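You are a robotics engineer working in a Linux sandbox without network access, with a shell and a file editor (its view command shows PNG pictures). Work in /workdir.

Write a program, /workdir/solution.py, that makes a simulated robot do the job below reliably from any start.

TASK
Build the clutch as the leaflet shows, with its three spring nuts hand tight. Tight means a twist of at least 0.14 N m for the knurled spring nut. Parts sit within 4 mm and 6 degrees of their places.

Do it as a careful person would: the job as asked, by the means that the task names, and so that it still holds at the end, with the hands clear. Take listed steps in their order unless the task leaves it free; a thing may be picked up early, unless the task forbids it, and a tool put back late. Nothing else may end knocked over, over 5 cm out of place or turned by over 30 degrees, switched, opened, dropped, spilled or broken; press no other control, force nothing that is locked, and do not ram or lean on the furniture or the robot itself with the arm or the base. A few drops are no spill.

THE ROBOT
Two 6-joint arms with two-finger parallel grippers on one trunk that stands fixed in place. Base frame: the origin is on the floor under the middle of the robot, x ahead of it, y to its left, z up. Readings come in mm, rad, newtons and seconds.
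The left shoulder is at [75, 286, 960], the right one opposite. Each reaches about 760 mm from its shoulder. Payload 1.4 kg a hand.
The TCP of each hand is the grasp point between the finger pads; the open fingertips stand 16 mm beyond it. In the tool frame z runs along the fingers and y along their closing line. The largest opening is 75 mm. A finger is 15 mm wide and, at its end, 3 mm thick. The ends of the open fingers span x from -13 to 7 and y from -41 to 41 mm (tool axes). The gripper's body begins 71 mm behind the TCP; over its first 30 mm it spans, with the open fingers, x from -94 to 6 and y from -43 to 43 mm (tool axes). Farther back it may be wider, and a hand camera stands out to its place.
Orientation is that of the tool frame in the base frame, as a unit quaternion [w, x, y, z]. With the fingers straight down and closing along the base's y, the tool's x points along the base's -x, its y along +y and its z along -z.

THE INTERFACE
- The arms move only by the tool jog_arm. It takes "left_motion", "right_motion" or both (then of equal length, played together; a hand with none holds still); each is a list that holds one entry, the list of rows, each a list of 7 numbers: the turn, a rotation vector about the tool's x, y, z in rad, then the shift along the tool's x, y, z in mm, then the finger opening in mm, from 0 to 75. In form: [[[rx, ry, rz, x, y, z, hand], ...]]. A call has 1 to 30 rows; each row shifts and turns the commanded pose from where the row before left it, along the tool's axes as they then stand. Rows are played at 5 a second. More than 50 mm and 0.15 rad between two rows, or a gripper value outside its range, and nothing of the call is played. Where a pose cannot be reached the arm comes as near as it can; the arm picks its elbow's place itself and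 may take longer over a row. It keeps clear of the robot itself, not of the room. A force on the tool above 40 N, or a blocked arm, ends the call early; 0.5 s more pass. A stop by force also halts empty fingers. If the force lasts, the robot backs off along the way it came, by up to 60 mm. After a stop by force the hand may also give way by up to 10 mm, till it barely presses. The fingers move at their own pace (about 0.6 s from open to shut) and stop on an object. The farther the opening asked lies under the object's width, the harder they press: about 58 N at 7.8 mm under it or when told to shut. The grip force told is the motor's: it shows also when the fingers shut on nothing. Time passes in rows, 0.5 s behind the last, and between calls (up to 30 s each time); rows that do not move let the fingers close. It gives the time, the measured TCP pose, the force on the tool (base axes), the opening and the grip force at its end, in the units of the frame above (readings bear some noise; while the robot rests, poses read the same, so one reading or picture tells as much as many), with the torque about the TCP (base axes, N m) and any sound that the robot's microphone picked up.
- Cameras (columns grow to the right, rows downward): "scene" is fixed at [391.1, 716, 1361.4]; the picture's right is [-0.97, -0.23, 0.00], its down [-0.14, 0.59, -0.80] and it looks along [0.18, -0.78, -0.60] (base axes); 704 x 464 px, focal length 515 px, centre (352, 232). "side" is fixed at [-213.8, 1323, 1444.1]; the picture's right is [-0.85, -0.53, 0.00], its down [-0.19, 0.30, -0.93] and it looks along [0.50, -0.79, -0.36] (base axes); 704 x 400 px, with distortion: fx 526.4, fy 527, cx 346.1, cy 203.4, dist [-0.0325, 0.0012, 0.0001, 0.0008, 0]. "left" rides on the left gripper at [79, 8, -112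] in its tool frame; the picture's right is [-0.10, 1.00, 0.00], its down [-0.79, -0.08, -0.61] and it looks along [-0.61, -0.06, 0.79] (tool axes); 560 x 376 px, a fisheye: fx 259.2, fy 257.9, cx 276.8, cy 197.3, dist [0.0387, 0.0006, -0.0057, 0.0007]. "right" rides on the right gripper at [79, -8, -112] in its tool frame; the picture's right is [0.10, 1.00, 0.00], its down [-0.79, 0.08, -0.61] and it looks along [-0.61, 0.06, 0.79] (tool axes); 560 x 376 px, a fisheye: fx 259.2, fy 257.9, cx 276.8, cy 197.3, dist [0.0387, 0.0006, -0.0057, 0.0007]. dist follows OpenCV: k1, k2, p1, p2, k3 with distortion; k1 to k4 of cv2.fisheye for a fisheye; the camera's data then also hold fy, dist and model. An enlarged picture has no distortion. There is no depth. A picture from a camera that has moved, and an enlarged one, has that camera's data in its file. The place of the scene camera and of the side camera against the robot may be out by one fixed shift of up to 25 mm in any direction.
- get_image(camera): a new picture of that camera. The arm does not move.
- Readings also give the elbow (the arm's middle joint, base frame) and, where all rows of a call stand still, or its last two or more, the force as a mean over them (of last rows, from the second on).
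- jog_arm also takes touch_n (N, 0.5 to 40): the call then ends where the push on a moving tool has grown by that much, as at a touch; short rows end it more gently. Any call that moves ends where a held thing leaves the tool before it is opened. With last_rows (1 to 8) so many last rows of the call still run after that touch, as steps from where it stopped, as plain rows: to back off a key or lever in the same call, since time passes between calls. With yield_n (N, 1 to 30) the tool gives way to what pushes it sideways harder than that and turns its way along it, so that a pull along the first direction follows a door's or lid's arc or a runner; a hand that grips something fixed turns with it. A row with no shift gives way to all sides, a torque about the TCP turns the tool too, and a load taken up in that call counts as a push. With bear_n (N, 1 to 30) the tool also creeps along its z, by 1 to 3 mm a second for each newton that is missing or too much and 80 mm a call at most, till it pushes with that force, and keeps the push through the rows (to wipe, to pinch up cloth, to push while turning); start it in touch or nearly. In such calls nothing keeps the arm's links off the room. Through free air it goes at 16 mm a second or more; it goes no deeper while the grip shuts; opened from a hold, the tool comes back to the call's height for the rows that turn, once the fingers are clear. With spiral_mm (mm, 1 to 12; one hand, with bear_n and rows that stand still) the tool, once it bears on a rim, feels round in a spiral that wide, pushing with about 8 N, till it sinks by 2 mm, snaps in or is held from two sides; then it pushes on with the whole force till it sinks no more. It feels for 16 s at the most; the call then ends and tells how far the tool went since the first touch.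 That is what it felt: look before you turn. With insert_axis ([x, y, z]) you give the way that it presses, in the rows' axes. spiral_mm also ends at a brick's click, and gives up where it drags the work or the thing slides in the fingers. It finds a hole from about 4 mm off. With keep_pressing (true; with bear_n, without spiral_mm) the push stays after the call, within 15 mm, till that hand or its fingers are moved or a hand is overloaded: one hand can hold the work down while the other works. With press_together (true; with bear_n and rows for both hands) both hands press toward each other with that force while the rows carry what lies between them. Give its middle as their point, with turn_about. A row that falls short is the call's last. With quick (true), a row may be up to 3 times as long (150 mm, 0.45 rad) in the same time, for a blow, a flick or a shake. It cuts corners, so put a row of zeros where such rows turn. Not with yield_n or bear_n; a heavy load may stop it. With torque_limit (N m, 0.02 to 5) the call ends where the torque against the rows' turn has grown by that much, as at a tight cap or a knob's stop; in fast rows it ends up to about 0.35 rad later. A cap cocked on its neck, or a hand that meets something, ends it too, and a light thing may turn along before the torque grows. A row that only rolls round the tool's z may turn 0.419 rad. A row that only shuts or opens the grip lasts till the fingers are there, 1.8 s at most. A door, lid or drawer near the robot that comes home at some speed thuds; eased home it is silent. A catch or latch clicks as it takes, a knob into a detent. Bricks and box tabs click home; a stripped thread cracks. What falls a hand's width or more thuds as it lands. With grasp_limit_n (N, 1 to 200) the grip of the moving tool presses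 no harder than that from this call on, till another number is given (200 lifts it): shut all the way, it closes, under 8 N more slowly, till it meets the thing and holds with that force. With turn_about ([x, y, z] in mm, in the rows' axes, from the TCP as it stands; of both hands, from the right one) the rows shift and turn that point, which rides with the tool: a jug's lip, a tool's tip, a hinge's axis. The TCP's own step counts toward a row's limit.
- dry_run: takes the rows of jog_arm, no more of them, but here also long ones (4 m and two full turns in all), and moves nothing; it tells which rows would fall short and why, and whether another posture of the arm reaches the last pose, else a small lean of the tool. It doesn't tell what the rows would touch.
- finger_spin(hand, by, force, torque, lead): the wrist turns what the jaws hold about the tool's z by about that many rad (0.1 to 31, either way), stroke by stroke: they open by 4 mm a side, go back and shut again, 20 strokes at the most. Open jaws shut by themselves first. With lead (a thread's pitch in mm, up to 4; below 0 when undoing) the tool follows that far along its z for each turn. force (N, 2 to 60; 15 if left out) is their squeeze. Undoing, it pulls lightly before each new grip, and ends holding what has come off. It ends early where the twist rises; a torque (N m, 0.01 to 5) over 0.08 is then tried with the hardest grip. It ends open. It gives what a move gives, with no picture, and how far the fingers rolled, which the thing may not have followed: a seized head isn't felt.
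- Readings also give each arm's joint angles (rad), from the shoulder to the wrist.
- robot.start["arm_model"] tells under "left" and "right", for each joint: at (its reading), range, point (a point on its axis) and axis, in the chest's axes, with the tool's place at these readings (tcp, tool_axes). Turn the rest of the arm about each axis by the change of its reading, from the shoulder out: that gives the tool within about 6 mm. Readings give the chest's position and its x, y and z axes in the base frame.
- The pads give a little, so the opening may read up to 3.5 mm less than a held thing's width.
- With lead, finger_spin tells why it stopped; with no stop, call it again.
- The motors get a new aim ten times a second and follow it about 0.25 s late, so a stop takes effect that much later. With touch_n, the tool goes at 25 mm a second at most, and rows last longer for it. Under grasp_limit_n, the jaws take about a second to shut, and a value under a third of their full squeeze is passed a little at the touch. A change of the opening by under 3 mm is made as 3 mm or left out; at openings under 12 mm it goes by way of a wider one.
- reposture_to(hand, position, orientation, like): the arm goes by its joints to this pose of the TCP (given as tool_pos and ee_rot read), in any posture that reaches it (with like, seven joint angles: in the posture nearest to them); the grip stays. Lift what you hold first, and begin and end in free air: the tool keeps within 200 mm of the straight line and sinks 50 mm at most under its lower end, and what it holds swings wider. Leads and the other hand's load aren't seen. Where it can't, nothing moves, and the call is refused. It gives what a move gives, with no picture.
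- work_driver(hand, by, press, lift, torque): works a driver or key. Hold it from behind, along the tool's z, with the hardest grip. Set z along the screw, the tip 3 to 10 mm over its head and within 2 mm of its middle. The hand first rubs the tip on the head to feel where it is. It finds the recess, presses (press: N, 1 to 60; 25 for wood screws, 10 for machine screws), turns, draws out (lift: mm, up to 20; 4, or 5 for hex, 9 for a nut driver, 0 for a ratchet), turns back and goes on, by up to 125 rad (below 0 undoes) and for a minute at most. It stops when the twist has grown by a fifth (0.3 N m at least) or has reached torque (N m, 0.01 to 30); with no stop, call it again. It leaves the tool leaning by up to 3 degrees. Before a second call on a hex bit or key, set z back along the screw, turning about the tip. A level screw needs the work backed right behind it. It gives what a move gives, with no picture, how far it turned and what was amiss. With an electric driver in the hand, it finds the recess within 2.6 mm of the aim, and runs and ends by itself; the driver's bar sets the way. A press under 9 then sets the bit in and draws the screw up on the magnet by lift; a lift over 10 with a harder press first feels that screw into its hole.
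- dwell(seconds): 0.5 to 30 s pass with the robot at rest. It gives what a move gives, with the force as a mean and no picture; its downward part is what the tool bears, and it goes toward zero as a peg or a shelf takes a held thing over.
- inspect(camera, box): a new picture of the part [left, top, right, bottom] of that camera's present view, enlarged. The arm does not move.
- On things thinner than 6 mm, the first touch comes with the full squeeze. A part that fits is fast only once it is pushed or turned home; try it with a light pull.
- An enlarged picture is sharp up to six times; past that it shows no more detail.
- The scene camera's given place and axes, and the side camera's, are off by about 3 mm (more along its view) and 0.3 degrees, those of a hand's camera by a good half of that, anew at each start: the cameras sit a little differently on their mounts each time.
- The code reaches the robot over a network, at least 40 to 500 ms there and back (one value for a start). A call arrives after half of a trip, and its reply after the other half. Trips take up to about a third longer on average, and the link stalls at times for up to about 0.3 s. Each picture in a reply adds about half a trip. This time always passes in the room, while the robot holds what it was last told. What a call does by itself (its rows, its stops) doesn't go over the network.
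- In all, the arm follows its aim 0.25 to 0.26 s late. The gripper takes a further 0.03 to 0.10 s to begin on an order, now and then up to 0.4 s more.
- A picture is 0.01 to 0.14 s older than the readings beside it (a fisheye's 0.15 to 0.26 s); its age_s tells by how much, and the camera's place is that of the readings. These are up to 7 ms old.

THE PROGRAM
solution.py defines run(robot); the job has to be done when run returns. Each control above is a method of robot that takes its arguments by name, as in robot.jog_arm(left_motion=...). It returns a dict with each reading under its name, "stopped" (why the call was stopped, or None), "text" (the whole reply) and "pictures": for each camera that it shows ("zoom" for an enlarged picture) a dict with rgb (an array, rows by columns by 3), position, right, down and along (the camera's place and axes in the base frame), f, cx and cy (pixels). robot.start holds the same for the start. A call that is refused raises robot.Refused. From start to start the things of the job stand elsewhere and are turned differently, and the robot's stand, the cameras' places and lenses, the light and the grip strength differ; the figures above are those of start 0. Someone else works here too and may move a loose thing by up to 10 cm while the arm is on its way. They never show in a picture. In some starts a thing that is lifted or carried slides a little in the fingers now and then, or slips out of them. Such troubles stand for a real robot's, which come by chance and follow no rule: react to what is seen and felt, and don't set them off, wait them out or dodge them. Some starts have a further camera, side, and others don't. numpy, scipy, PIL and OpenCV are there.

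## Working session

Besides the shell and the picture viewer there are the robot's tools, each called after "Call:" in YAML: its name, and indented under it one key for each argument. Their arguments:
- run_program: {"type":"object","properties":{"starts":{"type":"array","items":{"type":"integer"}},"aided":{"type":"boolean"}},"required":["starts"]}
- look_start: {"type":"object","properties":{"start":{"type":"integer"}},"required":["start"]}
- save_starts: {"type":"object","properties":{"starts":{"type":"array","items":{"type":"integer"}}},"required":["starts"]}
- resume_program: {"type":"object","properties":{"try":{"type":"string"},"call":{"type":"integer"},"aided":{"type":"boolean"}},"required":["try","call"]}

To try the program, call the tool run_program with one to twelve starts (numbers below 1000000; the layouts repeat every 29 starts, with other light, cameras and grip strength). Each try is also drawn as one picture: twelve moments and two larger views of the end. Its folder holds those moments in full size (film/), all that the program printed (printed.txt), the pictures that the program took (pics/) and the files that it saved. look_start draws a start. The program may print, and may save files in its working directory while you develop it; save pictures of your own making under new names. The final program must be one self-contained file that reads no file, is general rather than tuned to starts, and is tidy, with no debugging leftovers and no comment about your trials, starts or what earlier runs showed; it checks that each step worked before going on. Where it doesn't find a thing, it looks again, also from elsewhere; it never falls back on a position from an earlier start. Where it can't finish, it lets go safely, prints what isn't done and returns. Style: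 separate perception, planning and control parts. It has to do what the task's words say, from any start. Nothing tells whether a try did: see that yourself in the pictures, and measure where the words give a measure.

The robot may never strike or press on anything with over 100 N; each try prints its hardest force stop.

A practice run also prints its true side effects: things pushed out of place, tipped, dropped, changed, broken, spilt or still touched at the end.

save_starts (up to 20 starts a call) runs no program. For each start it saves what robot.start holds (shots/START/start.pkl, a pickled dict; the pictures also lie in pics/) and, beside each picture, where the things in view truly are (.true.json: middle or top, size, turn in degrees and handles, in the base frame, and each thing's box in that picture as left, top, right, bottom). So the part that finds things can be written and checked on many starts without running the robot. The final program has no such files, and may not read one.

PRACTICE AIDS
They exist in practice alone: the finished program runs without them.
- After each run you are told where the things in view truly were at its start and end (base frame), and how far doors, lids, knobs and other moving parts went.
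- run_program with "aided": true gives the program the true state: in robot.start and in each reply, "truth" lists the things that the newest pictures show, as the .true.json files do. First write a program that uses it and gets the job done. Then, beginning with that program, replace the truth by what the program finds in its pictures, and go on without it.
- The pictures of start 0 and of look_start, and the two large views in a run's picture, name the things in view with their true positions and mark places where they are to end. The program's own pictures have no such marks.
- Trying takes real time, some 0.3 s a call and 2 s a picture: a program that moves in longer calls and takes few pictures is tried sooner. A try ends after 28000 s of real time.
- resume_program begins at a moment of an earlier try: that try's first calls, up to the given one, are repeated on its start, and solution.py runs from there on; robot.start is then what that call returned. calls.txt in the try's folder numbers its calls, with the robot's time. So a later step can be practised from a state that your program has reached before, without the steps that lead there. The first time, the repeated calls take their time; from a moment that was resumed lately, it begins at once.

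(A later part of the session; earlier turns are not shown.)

```bash
cd /workdir && cat src/a_geom.py src/b_shapes.py
```

```text
import itertools

import cv2
import numpy as np
from scipy.spatial.transform import Rotation

# ======================================================================================
# GEOMETRY: poses are 4 x 4 matrices, lengths are mm, angles are rad unless named deg
# ======================================================================================
UP = np.array([0.0, 0.0, 1.0])
rad, deg = np.radians, np.degrees


def unit(v):
    v = np.asarray(v, float)
    return v / np.maximum(np.linalg.norm(v, axis=-1, keepdims=True), 1e-12)


def norm(v):
    return float(np.linalg.norm(v))


def rot(vector):
    return cv2.Rodrigues(np.asarray(vector, float).reshape(3, 1).copy())[0]


def rotvec(R):
    return Rotation.from_matrix(R).as_rotvec()


def rot_z(angle):
    return rot([0.0, 0.0, angle])


def frame(p=(0.0, 0.0, 0.0), R=None):
    T = np.eye(4)
    T[:3, 3] = p
    if R is not None:
        T[:3, :3] = R
    return T


def inv(T):
    return frame(-T[:3, :3].T @ T[:3, 3], T[:3, :3].T)


def apply(T, points):
    return np.asarray(points, float) @ T[:3, :3].T + T[:3, 3]


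def shifted(T, d):
    return frame(T[:3, 3] + d, T[:3, :3])


def turned(T, vector, pivot=None):
    """T turned by a rotation vector of the parent frame about a point (its origin by default)."""
    pivot = T[:3, 3] if pivot is None else np.asarray(pivot, float)
    R = rot(vector)
    return frame(pivot + R @ (T[:3, 3] - pivot), R @ T[:3, :3])


def nudged(T, step):
    """T shifted by step[:3] and turned by step[3:] about its origin, along the parent's axes."""
    return frame(T[:3, 3] + step[:3], rot(step[3:]) @ T[:3, :3])


def offset(A, B):
    """The step that nudges B into A."""
    return np.r_[A[:3, 3] - B[:3, 3], rotvec(A[:3, :3] @ B[:3, :3].T)]


def small_offset(A, B):
    R = A[:3, :3] @ B[:3, :3].T
    return np.r_[A[:3, 3] - B[:3, 3], (R[2, 1] - R[1, 2]) / 2, (R[0, 2] - R[2, 0]) / 2, (R[1, 0] - R[0, 1]) / 2]


def wrap(angle, period=2 * np.pi):
    return (angle + period / 2) % period - period / 2


def yaw_of(T):
    return float(np.arctan2(T[1, 0] - T[0, 1], T[0, 0] + T[1, 1]))


def angle_between(a, b):
    return float(np.arctan2(norm(np.cross(a, b)), np.dot(a, b)))


def tilt_of(T):
    return angle_between(T[:3, 2], UP)


def swing(a, b):
    """The shortest rotation vector that takes direction a to direction b."""
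    return unit(np.cross(a, b)) * angle_between(a, b)


def heading(angle):
    return np.array([np.cos(angle), np.sin(angle), 0.0])


def skew(v):
    return np.array([[0, -v[2], v[1]], [v[2], 0, -v[0]], [-v[1], v[0], 0.0]])
from a_geom import *


# ======================================================================================
# PART MODELS: edges to look for and solids that hide them; z is up from the underside
# ======================================================================================
TABLE_Z = 740.0
TRAY_Z = TABLE_Z + 9.0
RAIL_Z = TABLE_Z + 18.0
FLOOR, HUB_TOP, WALL_TOP, BOSS_TOP, STUD_TOP = 42.0, 63.7, 65.7, 55.2, 91.5
STUD_CIRCLE = 24.0
STUD_ANGLES = rad(np.array([90.0, 210.0, 330.0]))


def polar(r, a, z=0.0):
    return np.array([r * np.cos(a), r * np.sin(a), z])


STUDS = np.array([polar(STUD_CIRCLE, a) for a in STUD_ANGLES])


class Shape:
    """Crease edges (point, tangent, two face normals), upright cylinders and tube-shaped solids."""

    def __init__(self, name, height, radius):
        self.name, self.height, self.radius = name, height, radius
        self.creases = np.zeros((0, 4, 3))
        self.coarse = np.zeros(0, bool)
        self.cylinders, self.solids = [], []

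    def crease(self, points, tangent, first, second, coarse=True):
        rows = np.stack([np.broadcast_to(v, points.shape) for v in (points, tangent, first, second)], 1)
        self.creases = np.vstack([self.creases, rows])
        self.coarse = np.r_[self.coarse, np.full(len(rows), coarse)]

    def line(self, a, b, first, second, n, coarse=True):
        a, b = np.asarray(a, float), np.asarray(b, float)
        self.crease(a + (b - a) * ((np.arange(n) + 0.5) / n)[:, None], unit(b - a), first, second, coarse)

    def arc(self, r, z, outward, upward, n, span=(0.0, 2 * np.pi), centre=(0.0, 0.0, 0.0)):
        a = span[0] + (span[1] - span[0]) * (np.arange(n) + 0.5) / n
        radial = np.c_[np.cos(a), np.sin(a), 0 * a]
        self.crease(radial * r + z * UP + centre, np.cross(UP, radial), radial * outward, UP * upward)

    def teeth(self, count, radii, widths, phase, z, outward):
        pitch = 2 * np.pi / count
        outline = [(radii[0], -widths[0] / 2), (radii[1], -widths[1] / 2), (radii[1], widths[1] / 2),
                   (radii[0], widths[0] / 2), (radii[0], 1 - widths[0] / 2)]
        for i in range(count):
            corners = [polar(r, phase + (i + part) * pitch, z) for r, part in outline]
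            for a, b in zip(corners, corners[1:]):
                self.line(a, b, outward * np.cross(unit(b - a), UP), UP, 1, coarse=False)

    def cylinder(self, r, z0, z1, n, centre=(0.0, 0.0, 0.0)):
        self.cylinders.append((np.asarray(centre), r, z0 + (z1 - z0) * (np.arange(n) + 0.5) / n))

    def solid(self, r0, r1, z0, z1, centre=(0.0, 0.0, 0.0), keep=None):
        self.solids.append((np.asarray(centre), r0, r1, z0, z1, keep))

    def edges(self, eye):
        """Points, tangents and the coarse flag of the edges that face an eye in the shape's frame."""
        toward = unit(eye - self.creases[:, 0])
        facing = np.einsum("nk,nfk->nf", toward, self.creases[:, 2:]).max(1) > 0.08
        points, tangents, coarse = [self.creases[facing, 0]], [self.creases[facing, 1]], [self.coarse[facing]]
        for centre, r, heights in self.cylinders:
            away = (eye - centre)[:2]
            if norm(away) > 1.5 * r:
                for side in (-1, 1):
                    a = np.arctan2(away[1], away[0]) + side * np.arccos(r / norm(away))
                    points.append(centre + polar(r, a) + heights[:, None] * UP)
                    tangents.append(np.tile(UP, (len(heights), 1)))
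                    coarse.append(np.ones(len(heights), bool))
        return np.vstack(points), np.vstack(tangents), np.concatenate(coarse)

    def contains(self, points, margin=0.0):
        """Which points lie in the solids, grown by a margin."""
        inside = np.zeros(points.shape[:-1], bool)
        near = (points[..., 2] > -margin) & (points[..., 2] < self.height + margin)
        near &= np.hypot(points[..., 0], points[..., 1]) < self.radius + margin
        points = points[near]
        hit = np.zeros(len(points), bool)
        for centre, r0, r1, z0, z1, keep in self.solids:
            r = np.hypot(points[:, 0] - centre[0], points[:, 1] - centre[1])
            k = (points[:, 2] > z0 - margin) & (points[:, 2] < z1 + margin) & (r < r1 + margin)
            if r0:
                k &= r > r0 - margin
            if keep:
                k[k] = keep(points[k], margin)
            hit |= k
        inside[near] = hit
        return inside

    def hides(self, points, eye):
        """Which points (in the shape's frame) it hides from an eye."""
        rays = unit(eye - points)
        middle = np.array([0.0, 0.0, self.height / 2]) - points
        along = (middle * rays).sum(1)
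        half = self.radius ** 2 + self.height ** 2 / 4 - (middle * middle).sum(1) + along ** 2
        crossing = np.flatnonzero((half > 0) & (along + np.sqrt(np.abs(half)) > 1))
        hidden = np.zeros(len(points), bool)
        if len(crossing):
            half, along = np.sqrt(half[crossing]), along[crossing]
            first, last = np.maximum(along - half, 0.7), along + half
            steps = np.linspace(0, 1, 70 if self.radius > 30 else 30) ** 1.4
            t = first[:, None] + (last - first)[:, None] * steps
            hidden[crossing] = self.contains(points[crossing, None] + rays[crossing, None] * t[..., None], -0.25).any(1)
        return hidden


def on_sector(count, half_width, wanted):
    """A test for points within (or outside) evenly spaced radial strips."""
    def keep(points, margin):
        aside = np.abs(wrap(np.arctan2(points[:, 1], points[:, 0]), 2 * np.pi / count)) * 60.0
        return aside < half_width + margin if wanted else aside > half_width - margin
    return keep


def basket_shape():
    s = Shape("clutch basket", STUD_TOP, 114.0)
    for i in range(4):
        R = rot_z(i * np.pi / 2)
        s.line(R @ [80, -78, 13], R @ [80, 78, 13], R[:, 0], UP, 36)
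    s.teeth(54, (67.17, 71.8), (0.6, 0.4), rad(1.667), 35.8, 1)
    slot = 7.755 / 60
    for i in range(8):
        span = (i * np.pi / 4 + slot, (i + 1) * np.pi / 4 - slot)
        s.arc(62.35, WALL_TOP, 1, 1, 12, span)
        s.arc(58.58, WALL_TOP, -1, 1, 12, span)
        for a, side in zip(span, (-1, 1)):
            face = side * np.cross(UP, heading(a))
            s.line(polar(62.35, a, FLOOR), polar(62.35, a, WALL_TOP), heading(a), face, 8)
            s.line(polar(58.58, a, FLOOR), polar(58.58, a, WALL_TOP), -heading(a), face, 8)
            s.line(polar(58.58, a, WALL_TOP), polar(62.35, a, WALL_TOP), face, UP, 2)
    s.teeth(30, (39.86, 41.25), (0.7, 0.29), 0.0, HUB_TOP, 1)
    s.arc(36.5, HUB_TOP, -1, 1, 70)
    s.arc(36.5, FLOOR, -1, 1, 50)
    s.arc(8.95, BOSS_TOP, 1, 1, 24)
    s.arc(4.31, BOSS_TOP, -1, 1, 16)
    s.arc(8.95, FLOOR, 1, 1, 24)
    s.cylinder(8.95, FLOOR, BOSS_TOP, 5)
    for stud in STUDS * 1.004:
        s.cylinder(2.7, FLOOR, 79.0, 12, stud)
        s.cylinder(3.0, 79.0, STUD_TOP - 1, 8, stud)
        s.arc(2.1, STUD_TOP, 1, 1, 8, centre=stud)
        s.solid(0, 2.9, FLOOR, STUD_TOP - 0.3, stud)
    s.solid(0, 114, 0, 13, keep=lambda p, margin: np.abs(p[:, :2]).max(1) < 80 + margin)
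    s.solid(0, 69.5, 27, 35.8)
    s.solid(0, 62.35, 13, FLOOR)
    s.solid(58.58, 62.35, FLOOR, WALL_TOP, keep=on_sector(8, 7.755, False))
    s.solid(36.5, 40.2, FLOOR, HUB_TOP)
    s.solid(4.31, 8.95, FLOOR, BOSS_TOP)
    return s


def friction_shape():
    s = Shape("friction plate", 3.0, 62.0)
    s.arc(42.4, 2.5, -1, 1, 60)
    tab = np.arcsin(6.23 / 56)
    for i in range(8):
        R = rot_z(i * np.pi / 4)
        s.arc(56.0, 2.5, 1, 1, 8, (i * np.pi / 4 + tab, (i + 1) * np.pi / 4 - tab))
        s.line(R @ [61.45, -6.23, 2.5], R @ [61.45, 6.23, 2.5], R[:, 0], UP, 4)
        for side in (-1, 1):
            s.line(R @ [56, side * 6.23, 2.5], R @ [61.45, side * 6.23, 2.5], side * R[:, 1], UP, 3)
    for i in range(24):
        a = (i + 0.5) * np.pi / 12
        s.arc(54.95, 3.0, 0, 1, 2, (a - 0.111, a + 0.111))
        for side in (-1, 1):
            s.line(polar(43.5, a + side * 0.111, 3), polar(55, a + side * 0.111, 3), UP, UP, 3)
    s.solid(42.4, 56, 0, 2.7)
    s.solid(55, 61.5, 0, 2.7, keep=on_sector(8, 6.23, True))
    return s


def steel_shape():
    s = Shape("steel plate", 2.0, 56.0)
    s.arc(56.0, 2.0, 1, 1, 120)
    s.teeth(30, (42.78, 41.2), (0.71, 0.37), rad(6.0), 2.0, -1)
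    s.coarse[:] = True
    s.solid(42.8, 56, 0, 2)
    return s


PLATE_TOP, KNOB_TOP, KNOB_CORNER = 13.85, 24.8, 7.62


def pressure_shape(PLATE_TOP=PLATE_TOP, KNOB_TOP=KNOB_TOP, KNOB_CORNER=KNOB_CORNER, phase=30.0, rim=56.1, hole_r=11.33, thick=3.0, circle=1.0):
    s = Shape("pressure plate", KNOB_TOP, 56.0)
    s.arc(rim, PLATE_TOP, 1, 1, 100)
    s.arc(rim, 0.0, 1, -1, 70)
    s.cylinder(rim, 0.0, PLATE_TOP, 4)
    for hole in STUDS * circle:
        s.arc(hole_r, PLATE_TOP, -1, 1, 30, centre=hole)
        s.arc(hole_r, PLATE_TOP - thick, -1, -1, 20, centre=hole)
    for i in range(6):
        a, b = rad(phase + 60 * i), rad(phase + 60 + 60 * i)
        face = heading((a + b) / 2)
        s.line(polar(KNOB_CORNER, a, KNOB_TOP), polar(KNOB_CORNER, b, KNOB_TOP), face, UP, 3)
        s.line(polar(KNOB_CORNER, a, PLATE_TOP), polar(KNOB_CORNER, b, PLATE_TOP), face, face, 3)
        s.line(polar(KNOB_CORNER, a, PLATE_TOP), polar(KNOB_CORNER, a, KNOB_TOP), face, heading(a - np.pi / 6), 3)
    s.solid(0, 56, PLATE_TOP - 3, PLATE_TOP,
            keep=lambda p, margin: np.linalg.norm(p[:, None, :2] - STUDS[:, :2], axis=2).min(1) > 11.13 - margin)
    s.solid(43, 55.9, 0, PLATE_TOP - 3)
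    s.solid(0, 6.5, PLATE_TOP, KNOB_TOP)
    return s


def turned_shape(name, profile, solids):
    """A round part from its outline (r, z), which runs from the underside outward, up and inward again."""
    profile = np.array(profile, float)
    s = Shape(name, profile[:, 1].max(), profile[:, 0].max())
    for before, (r, z), after in zip(np.roll(profile, 1, 0), profile, np.roll(profile, -1, 0)):
        if r > 0:
            a = np.linspace(0, 2 * np.pi, 36 if r > 6 else 18, endpoint=False)
            radial = np.c_[np.cos(a), np.sin(a), 0 * a]
            faces = [radial * dz - UP * dr for dr, dz in unit([(r, z) - before, after - (r, z)])]
            s.crease(radial * r + z * UP, np.cross(UP, radial), *faces)
            if after[0] == r and after[1] > z:
                s.cylinder(r, z, after[1], 10 if after[1] > z + 3 else 2)
    for solid in solids:
        s.solid(*solid)
    return s


def lifter_shape(stem=3.8, head=8.0, neck=13.3, top=20.6, tip=1.0, bevel=0.8):
    return turned_shape("clutch lifter", [(0, 0), (stem - tip, 0), (stem, tip), (stem, neck), (head, neck),
                                          (head, top - bevel), (head - bevel, top), (0, top)],
                        [(0, stem, 0.6, neck), (0, head, neck, top - 0.6)])


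def cup_shape(body=10.52, flange=12.5, neck=20.5, top=22.05, bore=9.37, hole=4.17, bevel=0.45):
    return turned_shape("spring cup", [(hole, 0), (body - bevel, 0), (body, bevel), (body, neck), (flange, neck),
                                       (flange, top), (bore, top), (bore, 1.5), (hole, 1.5)],
                        [(bore, body, 0.3, top), (bore, flange, neck, top), (hole, body, 0.3, 1.5)])


def nut_shape(rim=9.08, collar=9.0, neck=1.53, top=13.1, hole=3.33, sink=3.77, bevel=0.49, ribs=9.16):
    s = turned_shape("knurled spring nut", [(sink, 0), (collar - bevel, 0), (collar, bevel), (collar, neck),
                                            (rim, neck), (rim, top), (hole, top), (hole, 0.4)],
                     [(hole, collar, 0.3, top), (hole, rim, neck, top)])
    s.cylinders = []
    s.cylinder(ribs, neck, top, 10)
    return s


class Spring(Shape):
    """A right-handed coil whose end turns lie flatter."""

    def __init__(self, coil=6.83, wire=1.13, turns=7.8, end=0.88, rise=1.32, low=1.2, high=30.65):
        super().__init__("clutch spring", 32.0, 8.0)
        self.coil, self.wire = coil, wire
        self.knots = np.array([0, end, turns - end, turns]), np.array([low, low + rise, high - rise, high])
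        t = np.linspace(0.02, turns - 0.02, 150)
        self.middle, self.along = self.point(t), unit(self.point(t + 0.01) - self.point(t - 0.01))
        self.solid(coil - wire, coil + wire, 0, 32.0)

    def point(self, t):
        return np.c_[self.coil * np.cos(2 * np.pi * t), self.coil * np.sin(2 * np.pi * t), np.interp(t, *self.knots)]

    def edges(self, eye):
        side = self.wire * unit(np.cross(self.along, eye - self.middle))
        points = np.vstack([self.middle + side, self.middle - side])
        return points, np.vstack([self.along] * 2), np.ones(len(points), bool)

    def hides(self, points, eye):
        hidden = super().hides(points, eye) if len(points) > 300 else np.ones(len(points), bool)
        rays, middle = unit(eye - points[hidden]), self.point(np.linspace(0, self.knots[0][-1], 320))
        away = middle - points[hidden, None]
        along = np.einsum("nmk,nk->nm", away, rays)
        hidden[hidden] = (((away * away).sum(2) - along ** 2 < (0.97 * self.wire) ** 2) & (along > 1.5)).any(1)
        return hidden


BASKET, FRICTION, STEEL, PRESSURE = basket_shape(), friction_shape(), steel_shape(), pressure_shape()
LIFTER, CUP, SPRING, NUT = lifter_shape(), cup_shape(), Spring(), nut_shape()

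FINGER_END, FINGER_BACK, FINGER_FRONT = 15.5, 7.3, -3.2


class Hand(Shape):
    """The gripper at one opening, in the tool's frame: convex pieces, and the fingers' edges."""

    # Cross sections of the pieces: z, then x from and to, then y from and to (for a finger: beyond its inner face).
    TIP = ((FINGER_END, FINGER_FRONT, FINGER_BACK, 0.0, 2.9), (-10.8, -26.0, 7.5, 0.0, 7.6))
    ROOT = ((-10.8, -26.0, 7.5, 0.3, 7.6), (-62.0, -85.0, 8.0, 2.5, 28.0))
    BODY = (((-60.0, -95.0, 10.0, -44.0, 44.0), (-95.0, -95.0, 10.0, -44.0, 44.0)),
            ((-95.0, -76.0, -12.0, -32.0, 32.0), (-215.0, -76.0, -12.0, -32.0, 32.0)))
    CAMERA = (((-99.0, 66.0, 99.0, -20.0, 20.0), (-132.0, 66.0, 99.0, -20.0, 20.0)),
              ((-112.0, -12.0, 70.0, -12.0, 12.0), (-124.0, -12.0, 70.0, -12.0, 12.0)))
    CORNERS = np.array([(6.94, 2.78, 16.51), (7.04, 7.6, -10.79), (7.49, 17.3, -35.0), (7.25, 0.04, 15.15),
                        (-3.18, 0.03, 15.36), (-15.99, -0.05, 0.0), (-34.67, 1.31, -20.0)])

    def __init__(self, gap):
        super().__init__("hand", 0.0, 0.0)
        self.gap = gap
        self.pieces = [self.piece(sections, side, gap / 2) for sections in (self.TIP, self.ROOT) for side in (-1, 1)]
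        self.pieces += [self.piece(sections) for sections in self.BODY]

    @staticmethod
    def piece(sections, side=1, aside=0.0):
        return np.array([[z, x0, x1, *sorted(side * (np.array([y0, y1]) + aside))] for z, x0, x1, y0, y1 in sections])

    def edges(self, eye):
        points, tangents = [], []
        for side, (a, b, n) in itertools.product((-1, 1), ((0, 1, 14), (1, 2, 20), (3, 0, 3), (3, 4, 6), (4, 5, 10),
                                                           (5, 6, 12))):
            if b < 4 or self.gap / 2 - side * eye[1] > 10:
                first, last = (self.CORNERS[[a, b]] + [0, self.gap / 2, 0]) * [1, side, 1]
                points.append(first + (last - first) * np.linspace(0.1, 0.9, n)[:, None])
                tangents.append(np.tile(unit(last - first), (n, 1)))
        return np.vstack(points), np.vstack(tangents), np.ones(sum(map(len, points)), bool)

    def hides(self, points, eye, margin=1.0):
        hidden = np.zeros(len(points), bool)
        for low, high in self.pieces:
            slope = (high[1:] - low[1:]) / (high[0] - low[0])
            normals = np.array([[0, 0, 1], [0, 0, -1], [-1, 0, slope[0]], [1, 0, -slope[1]], [0, -1, slope[2]],
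                                [0, 1, -slope[3]]])
            limits = np.r_[low[0], -high[0], (low[1:] - slope * low[0]) * [-1, 1, -1, 1]] + margin
            outside, rate = points @ normals.T - limits, (eye - points) @ normals.T
            crossing = -outside / np.where(np.abs(rate) < 1e-9, 1e-9, rate)
            hidden |= np.where(rate < 0, crossing, 0).max(1) < np.where(rate >= 0, crossing, 1).min(1)
        return hidden

    def skin(self):
        """Points on the surface, closest together at the fingertips."""
        points = []
        for i, (low, high) in enumerate(self.pieces + [self.piece(sections) for sections in self.CAMERA]):
            levels, along, across = (11, 7, 2) if i < 2 else (9, 9, 3) if i < 4 else (3, 5, 5)
            for t in np.linspace(0, 1, levels) ** 1.3:
                z, x0, x1, y0, y1 = low + (high - low) * t
                points += itertools.product(np.linspace(x0, x1, along), np.linspace(y0, y1, across), [z])
        return np.array(points)


class Fingers(Hand):
    """The fingers as a thing to be fitted."""

    def hides(self, points, eye, margin=0.0):
        return np.zeros(len(points), bool)
```

```bash
cd /workdir && cat src/c_vision.py src/e_control.py
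```

```text
from b_shapes import *


# ======================================================================================
# PERCEPTION 1: cameras, and fitting a model's edges to a picture
# ======================================================================================
def sample(image, pixels):
    """Bilinear values of an image at an array of pixel coordinates."""
    grid = (pixels.reshape(pixels.shape[0], -1, 2) - 0.5).astype(np.float32)
    values = cv2.remap(image, grid, None, cv2.INTER_LINEAR, borderMode=cv2.BORDER_REPLICATE)
    return values.reshape(pixels.shape[:-1] + image.shape[2:])


class View:
    """A picture with its lens, the pose that was read for it and the pose that it is believed to have."""

    def __init__(self, camera, picture):
        self.camera = camera
        self.rgb = picture["rgb"]
        self.size = np.array(self.rgb.shape[1::-1])
        axes = np.array([picture["right"], picture["down"], picture["along"]]).T
        self.read_pose = frame(picture["position"], Rotation.from_matrix(axes).as_matrix())
        self.pose = self.read_pose
        self.focal = np.array([picture["f"], picture.get("fy", picture["f"])])
        self.centre = np.array([picture["cx"], picture["cy"]])
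        self.model, self.dist = picture.get("model"), picture.get("dist")
        self.blockers = []
        self.cache = {}

    @property
    def eye(self):
        return self.pose[:3, 3]

    def project(self, points, pose=None):
        q = apply(inv(self.pose if pose is None else pose), points)
        if self.model == "fisheye":
            r = np.maximum(np.hypot(q[..., 0], q[..., 1]), 1e-9)
            t = np.arctan2(r, q[..., 2])
            xy = q[..., :2] * (t * np.polyval(np.r_[self.dist[3::-1], 1], t * t) / r)[..., None]
        else:
            xy = q[..., :2] / np.maximum(q[..., 2:], 1e-3)
            if self.model:
                r2 = np.minimum((xy * xy).sum(-1, keepdims=True), 4.0)
                xy = xy * (1 + r2 * (self.dist[0] + r2 * self.dist[1]))
        return xy * self.focal + self.centre

    def covers(self, pixels, border=3):
        return ((pixels > border) & (pixels < self.size - border)).all(-1)

    def scale_at(self, point):
        """Pixels per mm at a point."""
        return self.focal[0] / max(float((point - self.eye) @ self.pose[:3, 2]), 20.0)

    def gradients(self, blur):
        if blur not in self.cache:
            image = np.log(cv2.GaussianBlur(self.rgb.astype(np.float32), (0, 0), blur) + 25)
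            self.cache[blur] = [cv2.Sobel(image, cv2.CV_32F, *order, scale=blur / 8) for order in ((1, 0), (0, 1))]
        return self.cache[blur]

    def orientations(self, spread):
        """Edge directions as doubled-angle vectors, evened out for contrast and then spread."""
        key = ("orientations", spread)
        if key not in self.cache:
            gx, gy = self.gradients(1.5)
            xx, yy, xy = (gx * gx).sum(2), (gy * gy).sum(2), (gx * gy).sum(2)
            level = cv2.GaussianBlur(np.sqrt(xx + yy), (0, 0), 4.5) + 0.015
            field = np.dstack([xx - yy, 2 * xy]) / (xx + yy + level ** 2)[..., None]
            self.cache[key] = cv2.GaussianBlur(field, (0, 0), spread)
        return self.cache[key]

    def hidden(self, points, blockers=()):
        out = np.zeros(len(points), bool)
        for shape, pose in (*self.blockers, *blockers):
            back = inv(pose)
            out[~out] = shape.hides(apply(back, points[~out]), apply(back, self.eye))
        return out

    def outline(self, shape, pose, blockers=(), coarse_only=False):
        """The visible edge points of a shape with their tangents, in the shape's frame."""
        points, tangents, coarse = shape.edges(apply(inv(pose), self.eye))
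        world = apply(pose, points)
        across = np.linalg.norm(np.cross(tangents @ pose[:3, :3].T, unit(world - self.eye)), axis=1)
        seen = self.covers(self.project(world)) & (across > 0.25) & (coarse | (not coarse_only))
        seen[seen] = ~self.hidden(world[seen], [(shape, pose), *blockers])
        return points[seen], tangents[seen]

    def trace(self, points, tangents, pose):
        """Pixels and image normals of edge points."""
        pixels = self.project(apply(pose, points))
        along = unit(self.project(apply(pose, points + 0.1 * tangents)) - pixels)
        return pixels, np.c_[-along[:, 1], along[:, 0]]

    def edge_candidates(self, pixels, normals, reach, blur):
        """For each point the offsets and strengths of the four best edges along its normal."""
        step = max(1.0, 0.7 * blur)
        offsets = np.arange(-int(reach / step) - 1, int(reach / step) + 2) * step
        gx, gy = (sample(g, pixels[:, None] + normals[:, None] * offsets[:, None]) for g in self.gradients(blur))
        across = ((gx * normals[:, :1, None] + gy * normals[:, 1:, None]) ** 2).sum(2)
        agreement = across / ((gx * gx + gy * gy).sum(2) + 1e-9)
        e = np.sqrt(across)
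        before, here, after = e[:, :-2], e[:, 1:-1], e[:, 2:]
        strength = ((here > before) & (here >= after)) * here ** 2 / (here ** 2 + 0.025 ** 2) * agreement[:, 1:-1] ** 4
        refined = offsets[1:-1] + step * np.clip(0.5 * (before - after) / np.minimum(before - 2 * here + after, -1e-9),
                                                 -0.5, 0.5)
        best = np.argsort(-strength, 1)[:, :4]
        return np.take_along_axis(refined, best, 1), np.take_along_axis(strength, best, 1)


class Fit:
    """A fitted pose, the share of its edges that were found, their count and the information that they give."""

    def __init__(self, pose, quality=0.0, count=0, information=np.zeros((6, 6)), surprise=0.0, pull=np.zeros(6)):
        self.pose, self.quality, self.count = pose, quality, count
        self.information, self.surprise, self.pull = information, surprise, pull

    @property
    def score(self):
        return self.quality - 0.002 * self.surprise


def spread(shift, turn_deg, R=np.eye(3)):
    """A pose covariance from standard deviations along and about the axes R."""
    sigma = np.r_[np.broadcast_to(shift, 3), rad(np.broadcast_to(turn_deg, 3))]
    axes = np.kron(np.eye(2), R)
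    return axes @ np.diag(sigma ** 2) @ axes.T


def lever(arm):
    """Maps a small motion about one point to the same motion about that point plus arm."""
    L = np.eye(6)
    L[:3, 3:] = -skew(arm)
    return L


def slide(view, shape, pose, reach_mm, blockers=()):
    """The pose shifted across the line of sight to where the shape's main edges match best."""
    points, tangents = view.outline(shape, pose, blockers, coarse_only=True)
    if len(points) < 12:
        return pose
    pixels, n = view.trace(points, tangents, pose)
    scale = view.scale_at(apply(pose, points.mean(0)))
    reach = int(min(reach_mm * scale, 260)) + 1
    cells = pixels.astype(int)
    low, high = cells.min(0), cells.max(0) + 1
    pattern = np.zeros((high[1] - low[1], high[0] - low[0], 2), np.float32)
    np.add.at(pattern, tuple((cells - low).T[::-1]), np.c_[n[:, 0] ** 2 - n[:, 1] ** 2, 2 * n[:, 0] * n[:, 1]])
    field = cv2.copyMakeBorder(view.orientations(3.0), *[reach] * 4, cv2.BORDER_CONSTANT)
    match = cv2.matchTemplate(field[low[1]:high[1] + 2 * reach, low[0]:high[0] + 2 * reach], pattern, cv2.TM_CCORR)
    move = np.array(cv2.minMaxLoc(match)[3]) - reach
    return shifted(pose, view.pose[:3, :2] @ move / scale)


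WIDE = ((20, 2.5, 8.0), (10, 1.5, 4.0), (6, 1.2, 2.2), (4, 1.2, 1.3))
NARROW = WIDE[1:]


def refine(views, shape, pose, prior, covariance, blockers=(), stages=NARROW):
    """Robust least squares on the distances from the shape's edges to the edges in one or more views."""
    stiffness = np.linalg.inv(covariance)
    for stage, (reach, blur, sigma) in enumerate(stages):
        if stage in (0, len(stages) - 1):
            outlines = [view.outline(shape, pose, blockers) for view in views]
        rows, offsets, strengths = [], [], []
        for view, (points, tangents) in zip(views, outlines):
            if len(points):
                pixels, normals = view.trace(points, tangents, pose)
                world = apply(pose, points)
                slope = np.stack([((view.project(world + 0.01 * e) - pixels) * normals).sum(1) for e in np.eye(3)], 1)
                rows.append(100 * np.c_[slope, np.cross(world - pose[:3, 3], slope)])
                found = view.edge_candidates(pixels, normals, reach, blur)
                offsets.append(found[0])
                strengths.append(found[1])
        if sum(map(len, rows)) < 15:
            return Fit(pose)
        J, offsets, strengths = np.vstack(rows), np.vstack(offsets), np.vstack(strengths)
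        step, to_prior = np.zeros(6), offset(prior, pose)
        for _ in range(10):
            miss = offsets - (J @ step)[:, None]
            pull = strengths * np.exp(-0.5 * (miss / sigma) ** 2)
            total = pull.sum(1)
            weight = total / (total + 0.15)
            information = (J.T * weight) @ J / (3 * sigma ** 2)
            gradient = J.T @ ((pull * miss).sum(1) / (total + 0.15)) / (3 * sigma ** 2)
            step += np.linalg.solve(information + stiffness, gradient + stiffness @ (to_prior - step))
        pose = nudged(pose, step)
    away = offset(pose, prior)
    return Fit(pose, float(weight.mean()), len(weight), information, float(away @ stiffness @ away), stiffness @ away)


def locate(view, shape, prior, covariance, blockers=(), guesses=None, good=1.0):
    """The best fit of a shape in a view, tried from its expected pose or from several guesses."""
    reach = 3 * np.sqrt(np.linalg.eigvalsh(covariance[:3, :3])[-1])
    best = Fit(prior)
    for guess in guesses or [prior]:
        starts = [guess]
        slid = slide(view, shape, guess, reach, blockers)
        if norm(slid[:3, 3] - guess[:3, 3]) * view.scale_at(guess[:3, 3]) > 3:
            starts.insert(0, slid)
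        for start, stages in itertools.product(starts, (NARROW, WIDE)):
            fit = refine([view], shape, start, prior, covariance, blockers, stages)
            if fit.score > best.score:
                best = fit
            if best.score > good:
                break
        if best.score > good:
            break
    return refine([view], shape, best.pose, prior, covariance, blockers, NARROW[1:]) if best.count else best
from d_arm import *


# ======================================================================================
# CONTROL 1: moving one arm by true poses and taking pictures
# ======================================================================================
def tool_axes(azimuth, pitch, roll=0.0):
    """Fingers that lean from straight down by pitch toward the azimuth; with no roll they close level."""
    return rot_z(azimuth) @ rot([0, -pitch, 0]) @ rot_z(roll) @ np.diag([-1.0, 1.0, -1.0])


class Arm:
    def __init__(self, rig, name, kinematics):
        self.rig, self.name, self.kinematics = rig, name, kinematics
        self.read = None
        self.note(rig.robot.start)
        self.command, self.opening = self.read, min(self.gap, 75.0)
        self.lens = View(name, rig.robot.start["pictures"][name])
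        self.mount = inv(self.read) @ self.lens.read_pose

    def note(self, reply):
        name, before = self.name, self.read
        q = np.array(reply[name + "_joint angles"])[MOVING_JOINTS]
        position = np.array(reply[name + "_tool_pos"])
        stated = Rotation.from_quat(np.roll(reply[name + "_ee_rot"], -1)).as_matrix()
        T, J = self.kinematics.jacobian(q)
        weight = np.r_[[1 / 0.1] * 3, [1 / 0.0007] * 3]
        A = np.vstack([J * weight[:, None], np.eye(6) / 0.0007])
        q = q + np.linalg.lstsq(A, np.r_[weight * offset(frame(position, stated), T), np.zeros(6)], rcond=None)[0]
        read = frame(position, self.kinematics.forward(q)[:3, :3])
        if before is not None and not np.array_equal(q, self.q):
            moved = offset(read, before)
            self.rig.estimator.travelled(name, norm(moved[:3]) + 200 * norm(moved[3:]), q - self.q)
        self.q, self.read = q, read
        self.gap, self.grip = reply[name + "_finger_gap"], reply[name + "_grasp_force"]
        self.force, self.torque = np.array(reply[name + "_wrist_force"]), np.array(reply[name + "_wrist_torque"])

    @property
    def pose(self):
        return self.rig.estimator.tool(self.name, self.q, self.read)

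    @property
    def camera(self):
        return self.pose @ self.rig.estimator.mount(self.name, self.mount)

    def azimuth_of(self, point):
        away = np.asarray(point) - self.kinematics.base
        return float(np.arctan2(away[1], away[0]))

    def reading_for(self, pose, seed=None):
        """The joint angles and the reading at which the tool truly has a pose, or None."""
        q = self.q if seed is None else seed
        read = self.kinematics.forward(q)
        for _ in range(4):
            read = read @ inv(self.rig.estimator.tool(self.name, q, read)) @ pose
            q = self.kinematics.solve(read, q)
            if q is None:
                return None, None
        return q, read

    def play(self, commands, openings=None, **options):
        """Send commanded poses (in the frame of the readings) as rows; True if none was cut short."""
        openings = [self.opening] * len(commands) if openings is None else openings
        for first in range(0, len(commands), 30):
            rows, last = [], self.command
            for pose, opening in zip(commands[first:first + 30], openings[first:first + 30]):
                step = inv(last) @ pose
                rows.append([*map(float, rotvec(step[:3, :3])), *map(float, step[:3, 3]), float(opening)])
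                last = pose
            reply = self.rig.call("jog_arm", **{self.name + "_motion": [rows]}, **options)
            self.command, self.opening = last, rows[-1][6]
            if reply["stopped"] or any("out of reach" in key for key in reply):
                self.command = self.read
                return False
        return True

    def straight(self, goal, step=25.0, turn=0.1, start=None):
        """Commands on a straight line from the present command to a goal."""
        start = self.command if start is None else start
        way = offset(goal, start)
        count = int(max(1, np.ceil(norm(way[:3]) / step), np.ceil(norm(way[3:]) / turn)))
        return [nudged(start, way * (i + 1) / count) for i in range(count)]

    def swept(self, goal_q, start_q=None, step=35.0):
        """Commands along a straight line in joint space, eased at both ends."""
        if start_q is None:
            start_q = self.kinematics.solve(self.command, self.q)
            start_q = self.q if start_q is None else start_q
        fine = [self.kinematics.forward(start_q + (goal_q - start_q) * t) for t in np.linspace(0, 1, 9)]
        hops = np.array([offset(b, a) for a, b in zip(fine, fine[1:])])
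        longest = max(np.linalg.norm(hops[:, :3], axis=1).max() / step, np.linalg.norm(hops[:, 3:], axis=1).max() / 0.11)
        t = np.linspace(0, 1, int(np.ceil(8 * 1.25 * longest)) + 2)[1:]
        return [self.kinematics.forward(start_q + (goal_q - start_q) * s) for s in t - np.sin(2 * np.pi * t) / (8 * np.pi)]

    def set_opening(self, opening, **options):
        return self.play([self.command], [opening], **options)


class Rig:
    """The robot with its two arms, its cameras and what has been learnt about them."""

    def __init__(self, robot):
        self.robot = robot
        start = robot.start
        chest = frame(start["chest position"], Rotation.from_matrix(np.array(start["chest axes"]).T).as_matrix())
        kinematics = {name: Kinematics(start["arm_model"][name], chest) for name in ("left", "right")}
        self.estimator = Estimator(kinematics)
        self.arms = {name: Arm(self, name, k) for name, k in kinematics.items()}
        self.fixed = {name: View(name, picture) for name, picture in start["pictures"].items()
                      if name in ("scene", "side")}
        self.reply = start

    def call(self, tool, **arguments):
        self.reply = getattr(self.robot, tool)(**arguments)
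        for arm in self.arms.values():
            arm.note(self.reply)
        return self.reply

    def register(self, view):
        if view.camera in self.arms:
            arm = self.arms[view.camera]
            view.q, view.mount, view.read_tool = arm.q, arm.mount, arm.read
        view.pose = self.estimator.camera(view)
        view.blockers = [(Hand(arm.gap), arm.pose) for arm in self.arms.values()]
        return view

    def picture(self, camera):
        return self.register(View(camera, self.robot.get_image(camera=camera)["pictures"][camera]))

    def zoom(self, camera, points, padding=8.0):
        """An enlarged picture that holds the points with some padding (mm), or None if they are out of view."""
        if camera in self.arms:
            lens, pose = self.arms[camera].lens, self.arms[camera].camera
        else:
            lens = self.fixed[camera]
            pose = self.estimator.camera(lens)
        points = np.atleast_2d(points)
        pixels = lens.project(points, pose)
        pad = padding * lens.focal[0] / np.linalg.norm(points - pose[:3, 3], axis=1).min()
        low, high = np.maximum(pixels.min(0) - pad, 0), np.minimum(pixels.max(0) + pad, lens.size)
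        if (high - low).min() < 8:
            return None
        box = [int(low[0]), int(low[1]), int(np.ceil(high[0])), int(np.ceil(high[1]))]
        return self.register(View(camera, self.robot.inspect(camera=camera, box=box)["pictures"]["zoom"]))

    def calibrate_mount(self, arm):
        """Learn how a hand's camera sits from where its own fingers show."""
        fingers = Fingers(arm.gap)
        view = self.register(arm.lens)
        for _ in range(2):
            view.blockers = []
            H = self.estimator.sighting(view, lambda x: self.estimator.tool(arm.name, arm.q, arm.read, x), ())
            fit = locate(view, fingers, arm.pose, H @ self.estimator.P @ H.T + spread(0.3, 0.05))
            if fit.quality > 0.55:
                self.estimator.see_fingers(view, fit)
            view = view is arm.lens and self.zoom(arm.name, apply(arm.pose, fingers.edges(arm.mount[:3, 3])[0]), 3.0)
        return fit
```

```bash
cd /workdir && cat src/d_arm.py
```

```text
from c_vision import *


# ======================================================================================
# ARM MODEL: kinematics, the hand's body, and a filter that learns how the readings err
# ======================================================================================
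MOVING_JOINTS = [0, 1, 3, 4, 5, 6]


class Kinematics:
    def __init__(self, model, chest):
        self.home = np.array(model["at"])[MOVING_JOINTS]
        self.limits = np.array(model["range"])[MOVING_JOINTS].T
        self.points = apply(chest, np.array(model["point"])[MOVING_JOINTS])
        self.axes = unit(np.array(model["axis"])[MOVING_JOINTS]) @ chest[:3, :3].T
        self.tool = chest @ frame(model["tcp"], Rotation.from_matrix(np.array(model["tool_axes"]).T).as_matrix())
        self.base = self.points[0]

    def chain(self, q):
        """The tool's pose with each joint's axis and a point on it."""
        R, t = np.eye(3), np.zeros(3)
        axes, points = np.empty((6, 3)), np.empty((6, 3))
        for i in range(6):
            axes[i], points[i] = R @ self.axes[i], R @ self.points[i] + t
            R = R @ rot(self.axes[i] * (q[i] - self.home[i]))
            t = points[i] - R @ self.points[i]
        return frame(t, R) @ self.tool, axes, points

    def forward(self, q):
        return self.chain(q)[0]

    def jacobian(self, q):
        T, axes, points = self.chain(q)
        return T, np.vstack([np.cross(axes, T[:3, 3] - points).T, axes.T])

    def solve(self, target, seed=None):
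        """Joint angles for a tool pose, or None where the arm does not reach."""
        q = np.array([0.0, 0.7, 1.2, 0.8, 1.57, 0.0]) if seed is None else np.array(seed, float)
        weight = np.array([1, 1, 1, 200, 200, 200.0])
        for _ in range(30):
            T, J = self.jacobian(q)
            miss, J = weight * offset(target, T), J * weight[:, None]
            if norm(miss) < 0.02:
                return q
            step = np.linalg.solve(J.T @ J + 4 * np.eye(6), J.T @ miss)
            q = q + step * min(1.0, 0.5 / np.abs(step).max())
            q[2] = max(q[2], 0.2)
        return None

    def margin(self, q):
        """The angle left to the nearest joint stop or to the stretched elbow."""
        if q is None:
            return -1.0
        return float(min((q - self.limits[0]).min(), (self.limits[1] - q).min(), 0.5 * (q[2] - 0.35)))


class ArmErrors:
    """How an arm's true pose departs from its reading, as a function of a parameter vector."""

    JOINT, SAG, GAIN, PLAY, BASE, TOOL, MOUNT, LOCAL = (slice(6 * i, 6 * i + 6) for i in range(8))
    SIGMA = np.r_[rad([0.7, 0.8, 1.0, 3.5, 2.5, 3.0]), rad([0.01, 0.6, 0.6, 1.5, 1.0, 0.01]), rad([0.4] * 6),
                  rad([0.1, 0.01, 0.01, 0.02, 0.08, 0.1]), [9, 7, 6], rad([0.4] * 3), [2.5] * 3, rad([0.2, 0.2, 0.5]),
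                  [2.2] * 3, rad([0.15] * 3), [0.6] * 3, rad([0.12] * 3)]
    TYPICAL = np.array([0.5, 0.6, 1.3, 0.7, 1.57, 0.0])

    def __init__(self, kinematics):
        self.kinematics = kinematics
        self.posture = None

    def tool(self, x, q, read):
        if self.posture is None or (self.posture[0] != q).any():
            nominal, J = self.kinematics.jacobian(q)
            weight_arm = nominal[:3, :3] @ [-44.0, 0.0, -120.0]
            self.posture = q.copy(), inv(nominal), (J[2] + weight_arm[1] * J[3] - weight_arm[0] * J[4]) / 300.0
        _, back, load = self.posture
        bent = q + x[self.JOINT] + x[self.PLAY] + x[self.SAG] * load + x[self.GAIN] * (q - self.TYPICAL)
        T = self.kinematics.forward(bent) @ back @ read @ nudged(np.eye(4), x[self.TOOL])
        T = shifted(turned(T, x[self.BASE][3:], self.kinematics.base), x[self.BASE][:3])
        return nudged(T, x[self.LOCAL])


class Estimator:
    """A Kalman filter over the errors of the arms and cameras, and the poses of the basket and of one part."""

    FIXED_SIGMA = np.r_[[14.0] * 3, rad([0.35] * 3)]

    def __init__(self, kinematics):
        self.errors = {name: ArmErrors(k) for name, k in kinematics.items()}
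        sigmas = {"left": ArmErrors.SIGMA, "right": ArmErrors.SIGMA, "scene": self.FIXED_SIGMA,
                  "side": self.FIXED_SIGMA, "basket": np.ones(6), "part": np.ones(6)}
        ends = np.cumsum([len(s) for s in sigmas.values()])
        self.index = {name: np.arange(end - len(s), end) for (name, s), end in zip(sigmas.items(), ends)}
        self.x = np.zeros(ends[-1])
        self.P = np.diag(np.concatenate(list(sigmas.values())) ** 2)
        self.reference = {"basket": np.eye(4), "part": np.eye(4)}
        self.holder = None

    def state(self, name, x=None):
        return (self.x if x is None else x)[self.index[name]]

    def tool(self, name, q, read, x=None):
        return self.errors[name].tool(self.state(name, x), q, read)

    def mount(self, name, nominal, x=None):
        return nudged(nominal, self.state(name, x)[ArmErrors.MOUNT])

    def camera(self, view, x=None):
        if view.camera in self.errors:
            return self.tool(view.camera, view.q, view.read_tool, x) @ self.mount(view.camera, view.mount, x)
        return nudged(view.read_pose, self.state(view.camera, x))

    def local(self, thing, x=None):
        """A thing's pose in the room or, for a held part, in the tool's frame."""
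        return nudged(self.reference[thing], self.state(thing, x))

    def pose(self, thing, x=None):
        if thing == "part" and self.holder:
            return self.tool(self.holder.name, self.holder.q, self.holder.read, x) @ self.local(thing, x)
        return self.local(thing, x)

    def sources(self, thing):
        return {thing, self.holder.name} if thing == "part" and self.holder else {thing}

    def jacobian(self, function, names):
        """How a pose that depends on the named groups of states moves and turns with them."""
        H, here = np.zeros((6, len(self.x))), function(self.x)
        for i in np.concatenate([self.index[name] for name in names]):
            x = self.x.copy()
            x[i] += 1e-5
            H[:, i] = small_offset(function(x), here) * 1e5
        return H

    def sighting(self, view, expected, names):
        """How the pose at which a thing shows in a view changes with the states."""
        held_still = self.camera(view)
        return self.jacobian(lambda x: held_still @ inv(self.camera(view, x)) @ expected(x), {view.camera, *names})

    def doubt(self, view, thing):
        """The covariance of the pose at which a tracked thing, or a thing at a given pose, will show in a view."""
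        if isinstance(thing, str):
            H = self.sighting(view, lambda x: self.pose(thing, x), self.sources(thing))
        else:
            H = self.sighting(view, lambda x: thing, ())
        return H @ self.P @ H.T

    def track(self, thing, pose, covariance):
        index = self.index[thing]
        self.reference[thing], self.x[index] = pose, 0.0
        self.P[index] = self.P[:, index] = 0.0
        self.loosen(thing, covariance)
        if thing == "part":
            self.holder = None

    def loosen(self, thing, covariance):
        self.P[np.ix_(self.index[thing], self.index[thing])] += covariance

    def hand_over(self, arm):
        """From now on the part rides with an arm, or (None) stays where it is."""
        index, names = self.index["part"], self.sources("part") | ({arm.name} if arm else set())

        def anew(x):
            pose = self.pose("part", x)
            return inv(self.tool(arm.name, arm.q, arm.read, x)) @ pose if arm else pose
        F = np.eye(len(self.x))
        F[index] = self.jacobian(anew, names)
        self.reference["part"], self.holder = anew(self.x), arm
        self.x[index] = 0.0
        self.P = F @ self.P @ F.T

    def travelled(self, name, distance, joint_travel):
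        """An arm's local error fades as it moves, and the play in a joint shifts as that joint turns."""
        for group, kept in ((ArmErrors.LOCAL, np.full(6, np.exp(-distance / 150.0))),
                            (ArmErrors.PLAY, np.exp(-np.abs(joint_travel) / rad(0.25)))):
            index = self.index[name][group]
            self.x[index] *= kept
            self.P[index] *= kept[:, None]
            self.P[:, index] *= kept
            self.P[index, index] += (1 - kept ** 2) * ArmErrors.SIGMA[group] ** 2

    def absorb(self, view, fit, expected, names, slack):
        """Learn from a fit that should have had the expected pose; the view's pose and the fit follow."""
        spread_of_fit = np.linalg.inv(fit.information + np.diag([1e-3] * 3 + [3.0] * 3))
        relative = inv(view.pose) @ fit.pose
        pull = np.clip(spread_of_fit @ fit.pull, *np.outer([-1, 1], [5, 5, 5, 0.1, 0.1, 0.1]))
        start = self.x.copy()
        for _ in range(2):
            H = self.sighting(view, expected, names)
            innovation = offset(self.camera(view) @ relative, expected(self.x)) + pull + H @ (self.x - start)
            gain = self.P @ H.T @ np.linalg.inv(H @ self.P @ H.T + spread_of_fit + slack)
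            self.x = start + gain @ innovation
            if np.abs(innovation[:3]).max() < 3 and np.abs(innovation[3:]).max() < 0.015:
                break
        self.P = self.P - gain @ H @ self.P
        self.P = (self.P + self.P.T) / 2
        view.pose = self.camera(view)
        fit.pose = view.pose @ relative

    def see(self, view, thing, shape, fit):
        """Learn from a fit of a tracked thing. A small thing tells little about its distance and its lean."""
        sight = fit.pose[:3, 3] - view.eye
        blur = max(0.08, 0.35 / view.scale_at(fit.pose[:3, 3])) / min(shape.radius, 70.0)
        slack = spread(0.1, deg(blur))
        slack[:3, :3] += blur ** 2 * np.outer(sight, sight)
        self.absorb(view, fit, lambda x: self.pose(thing, x), self.sources(thing), slack)

    def see_level(self, view, fit, height):
        """Learn from a thing that lies flat at a known height."""
        level = frame([*fit.pose[:2, 3], height], rot_z(yaw_of(fit.pose)))
        self.absorb(view, fit, lambda x: level, (), spread([300, 300, 0.5], [0.15, 0.15, 300]))

    def see_fingers(self, view, fit):
        self.absorb(view, fit, lambda x: self.tool(view.camera, view.q, view.read_tool, x), (), spread(0.1, 0.1))
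```

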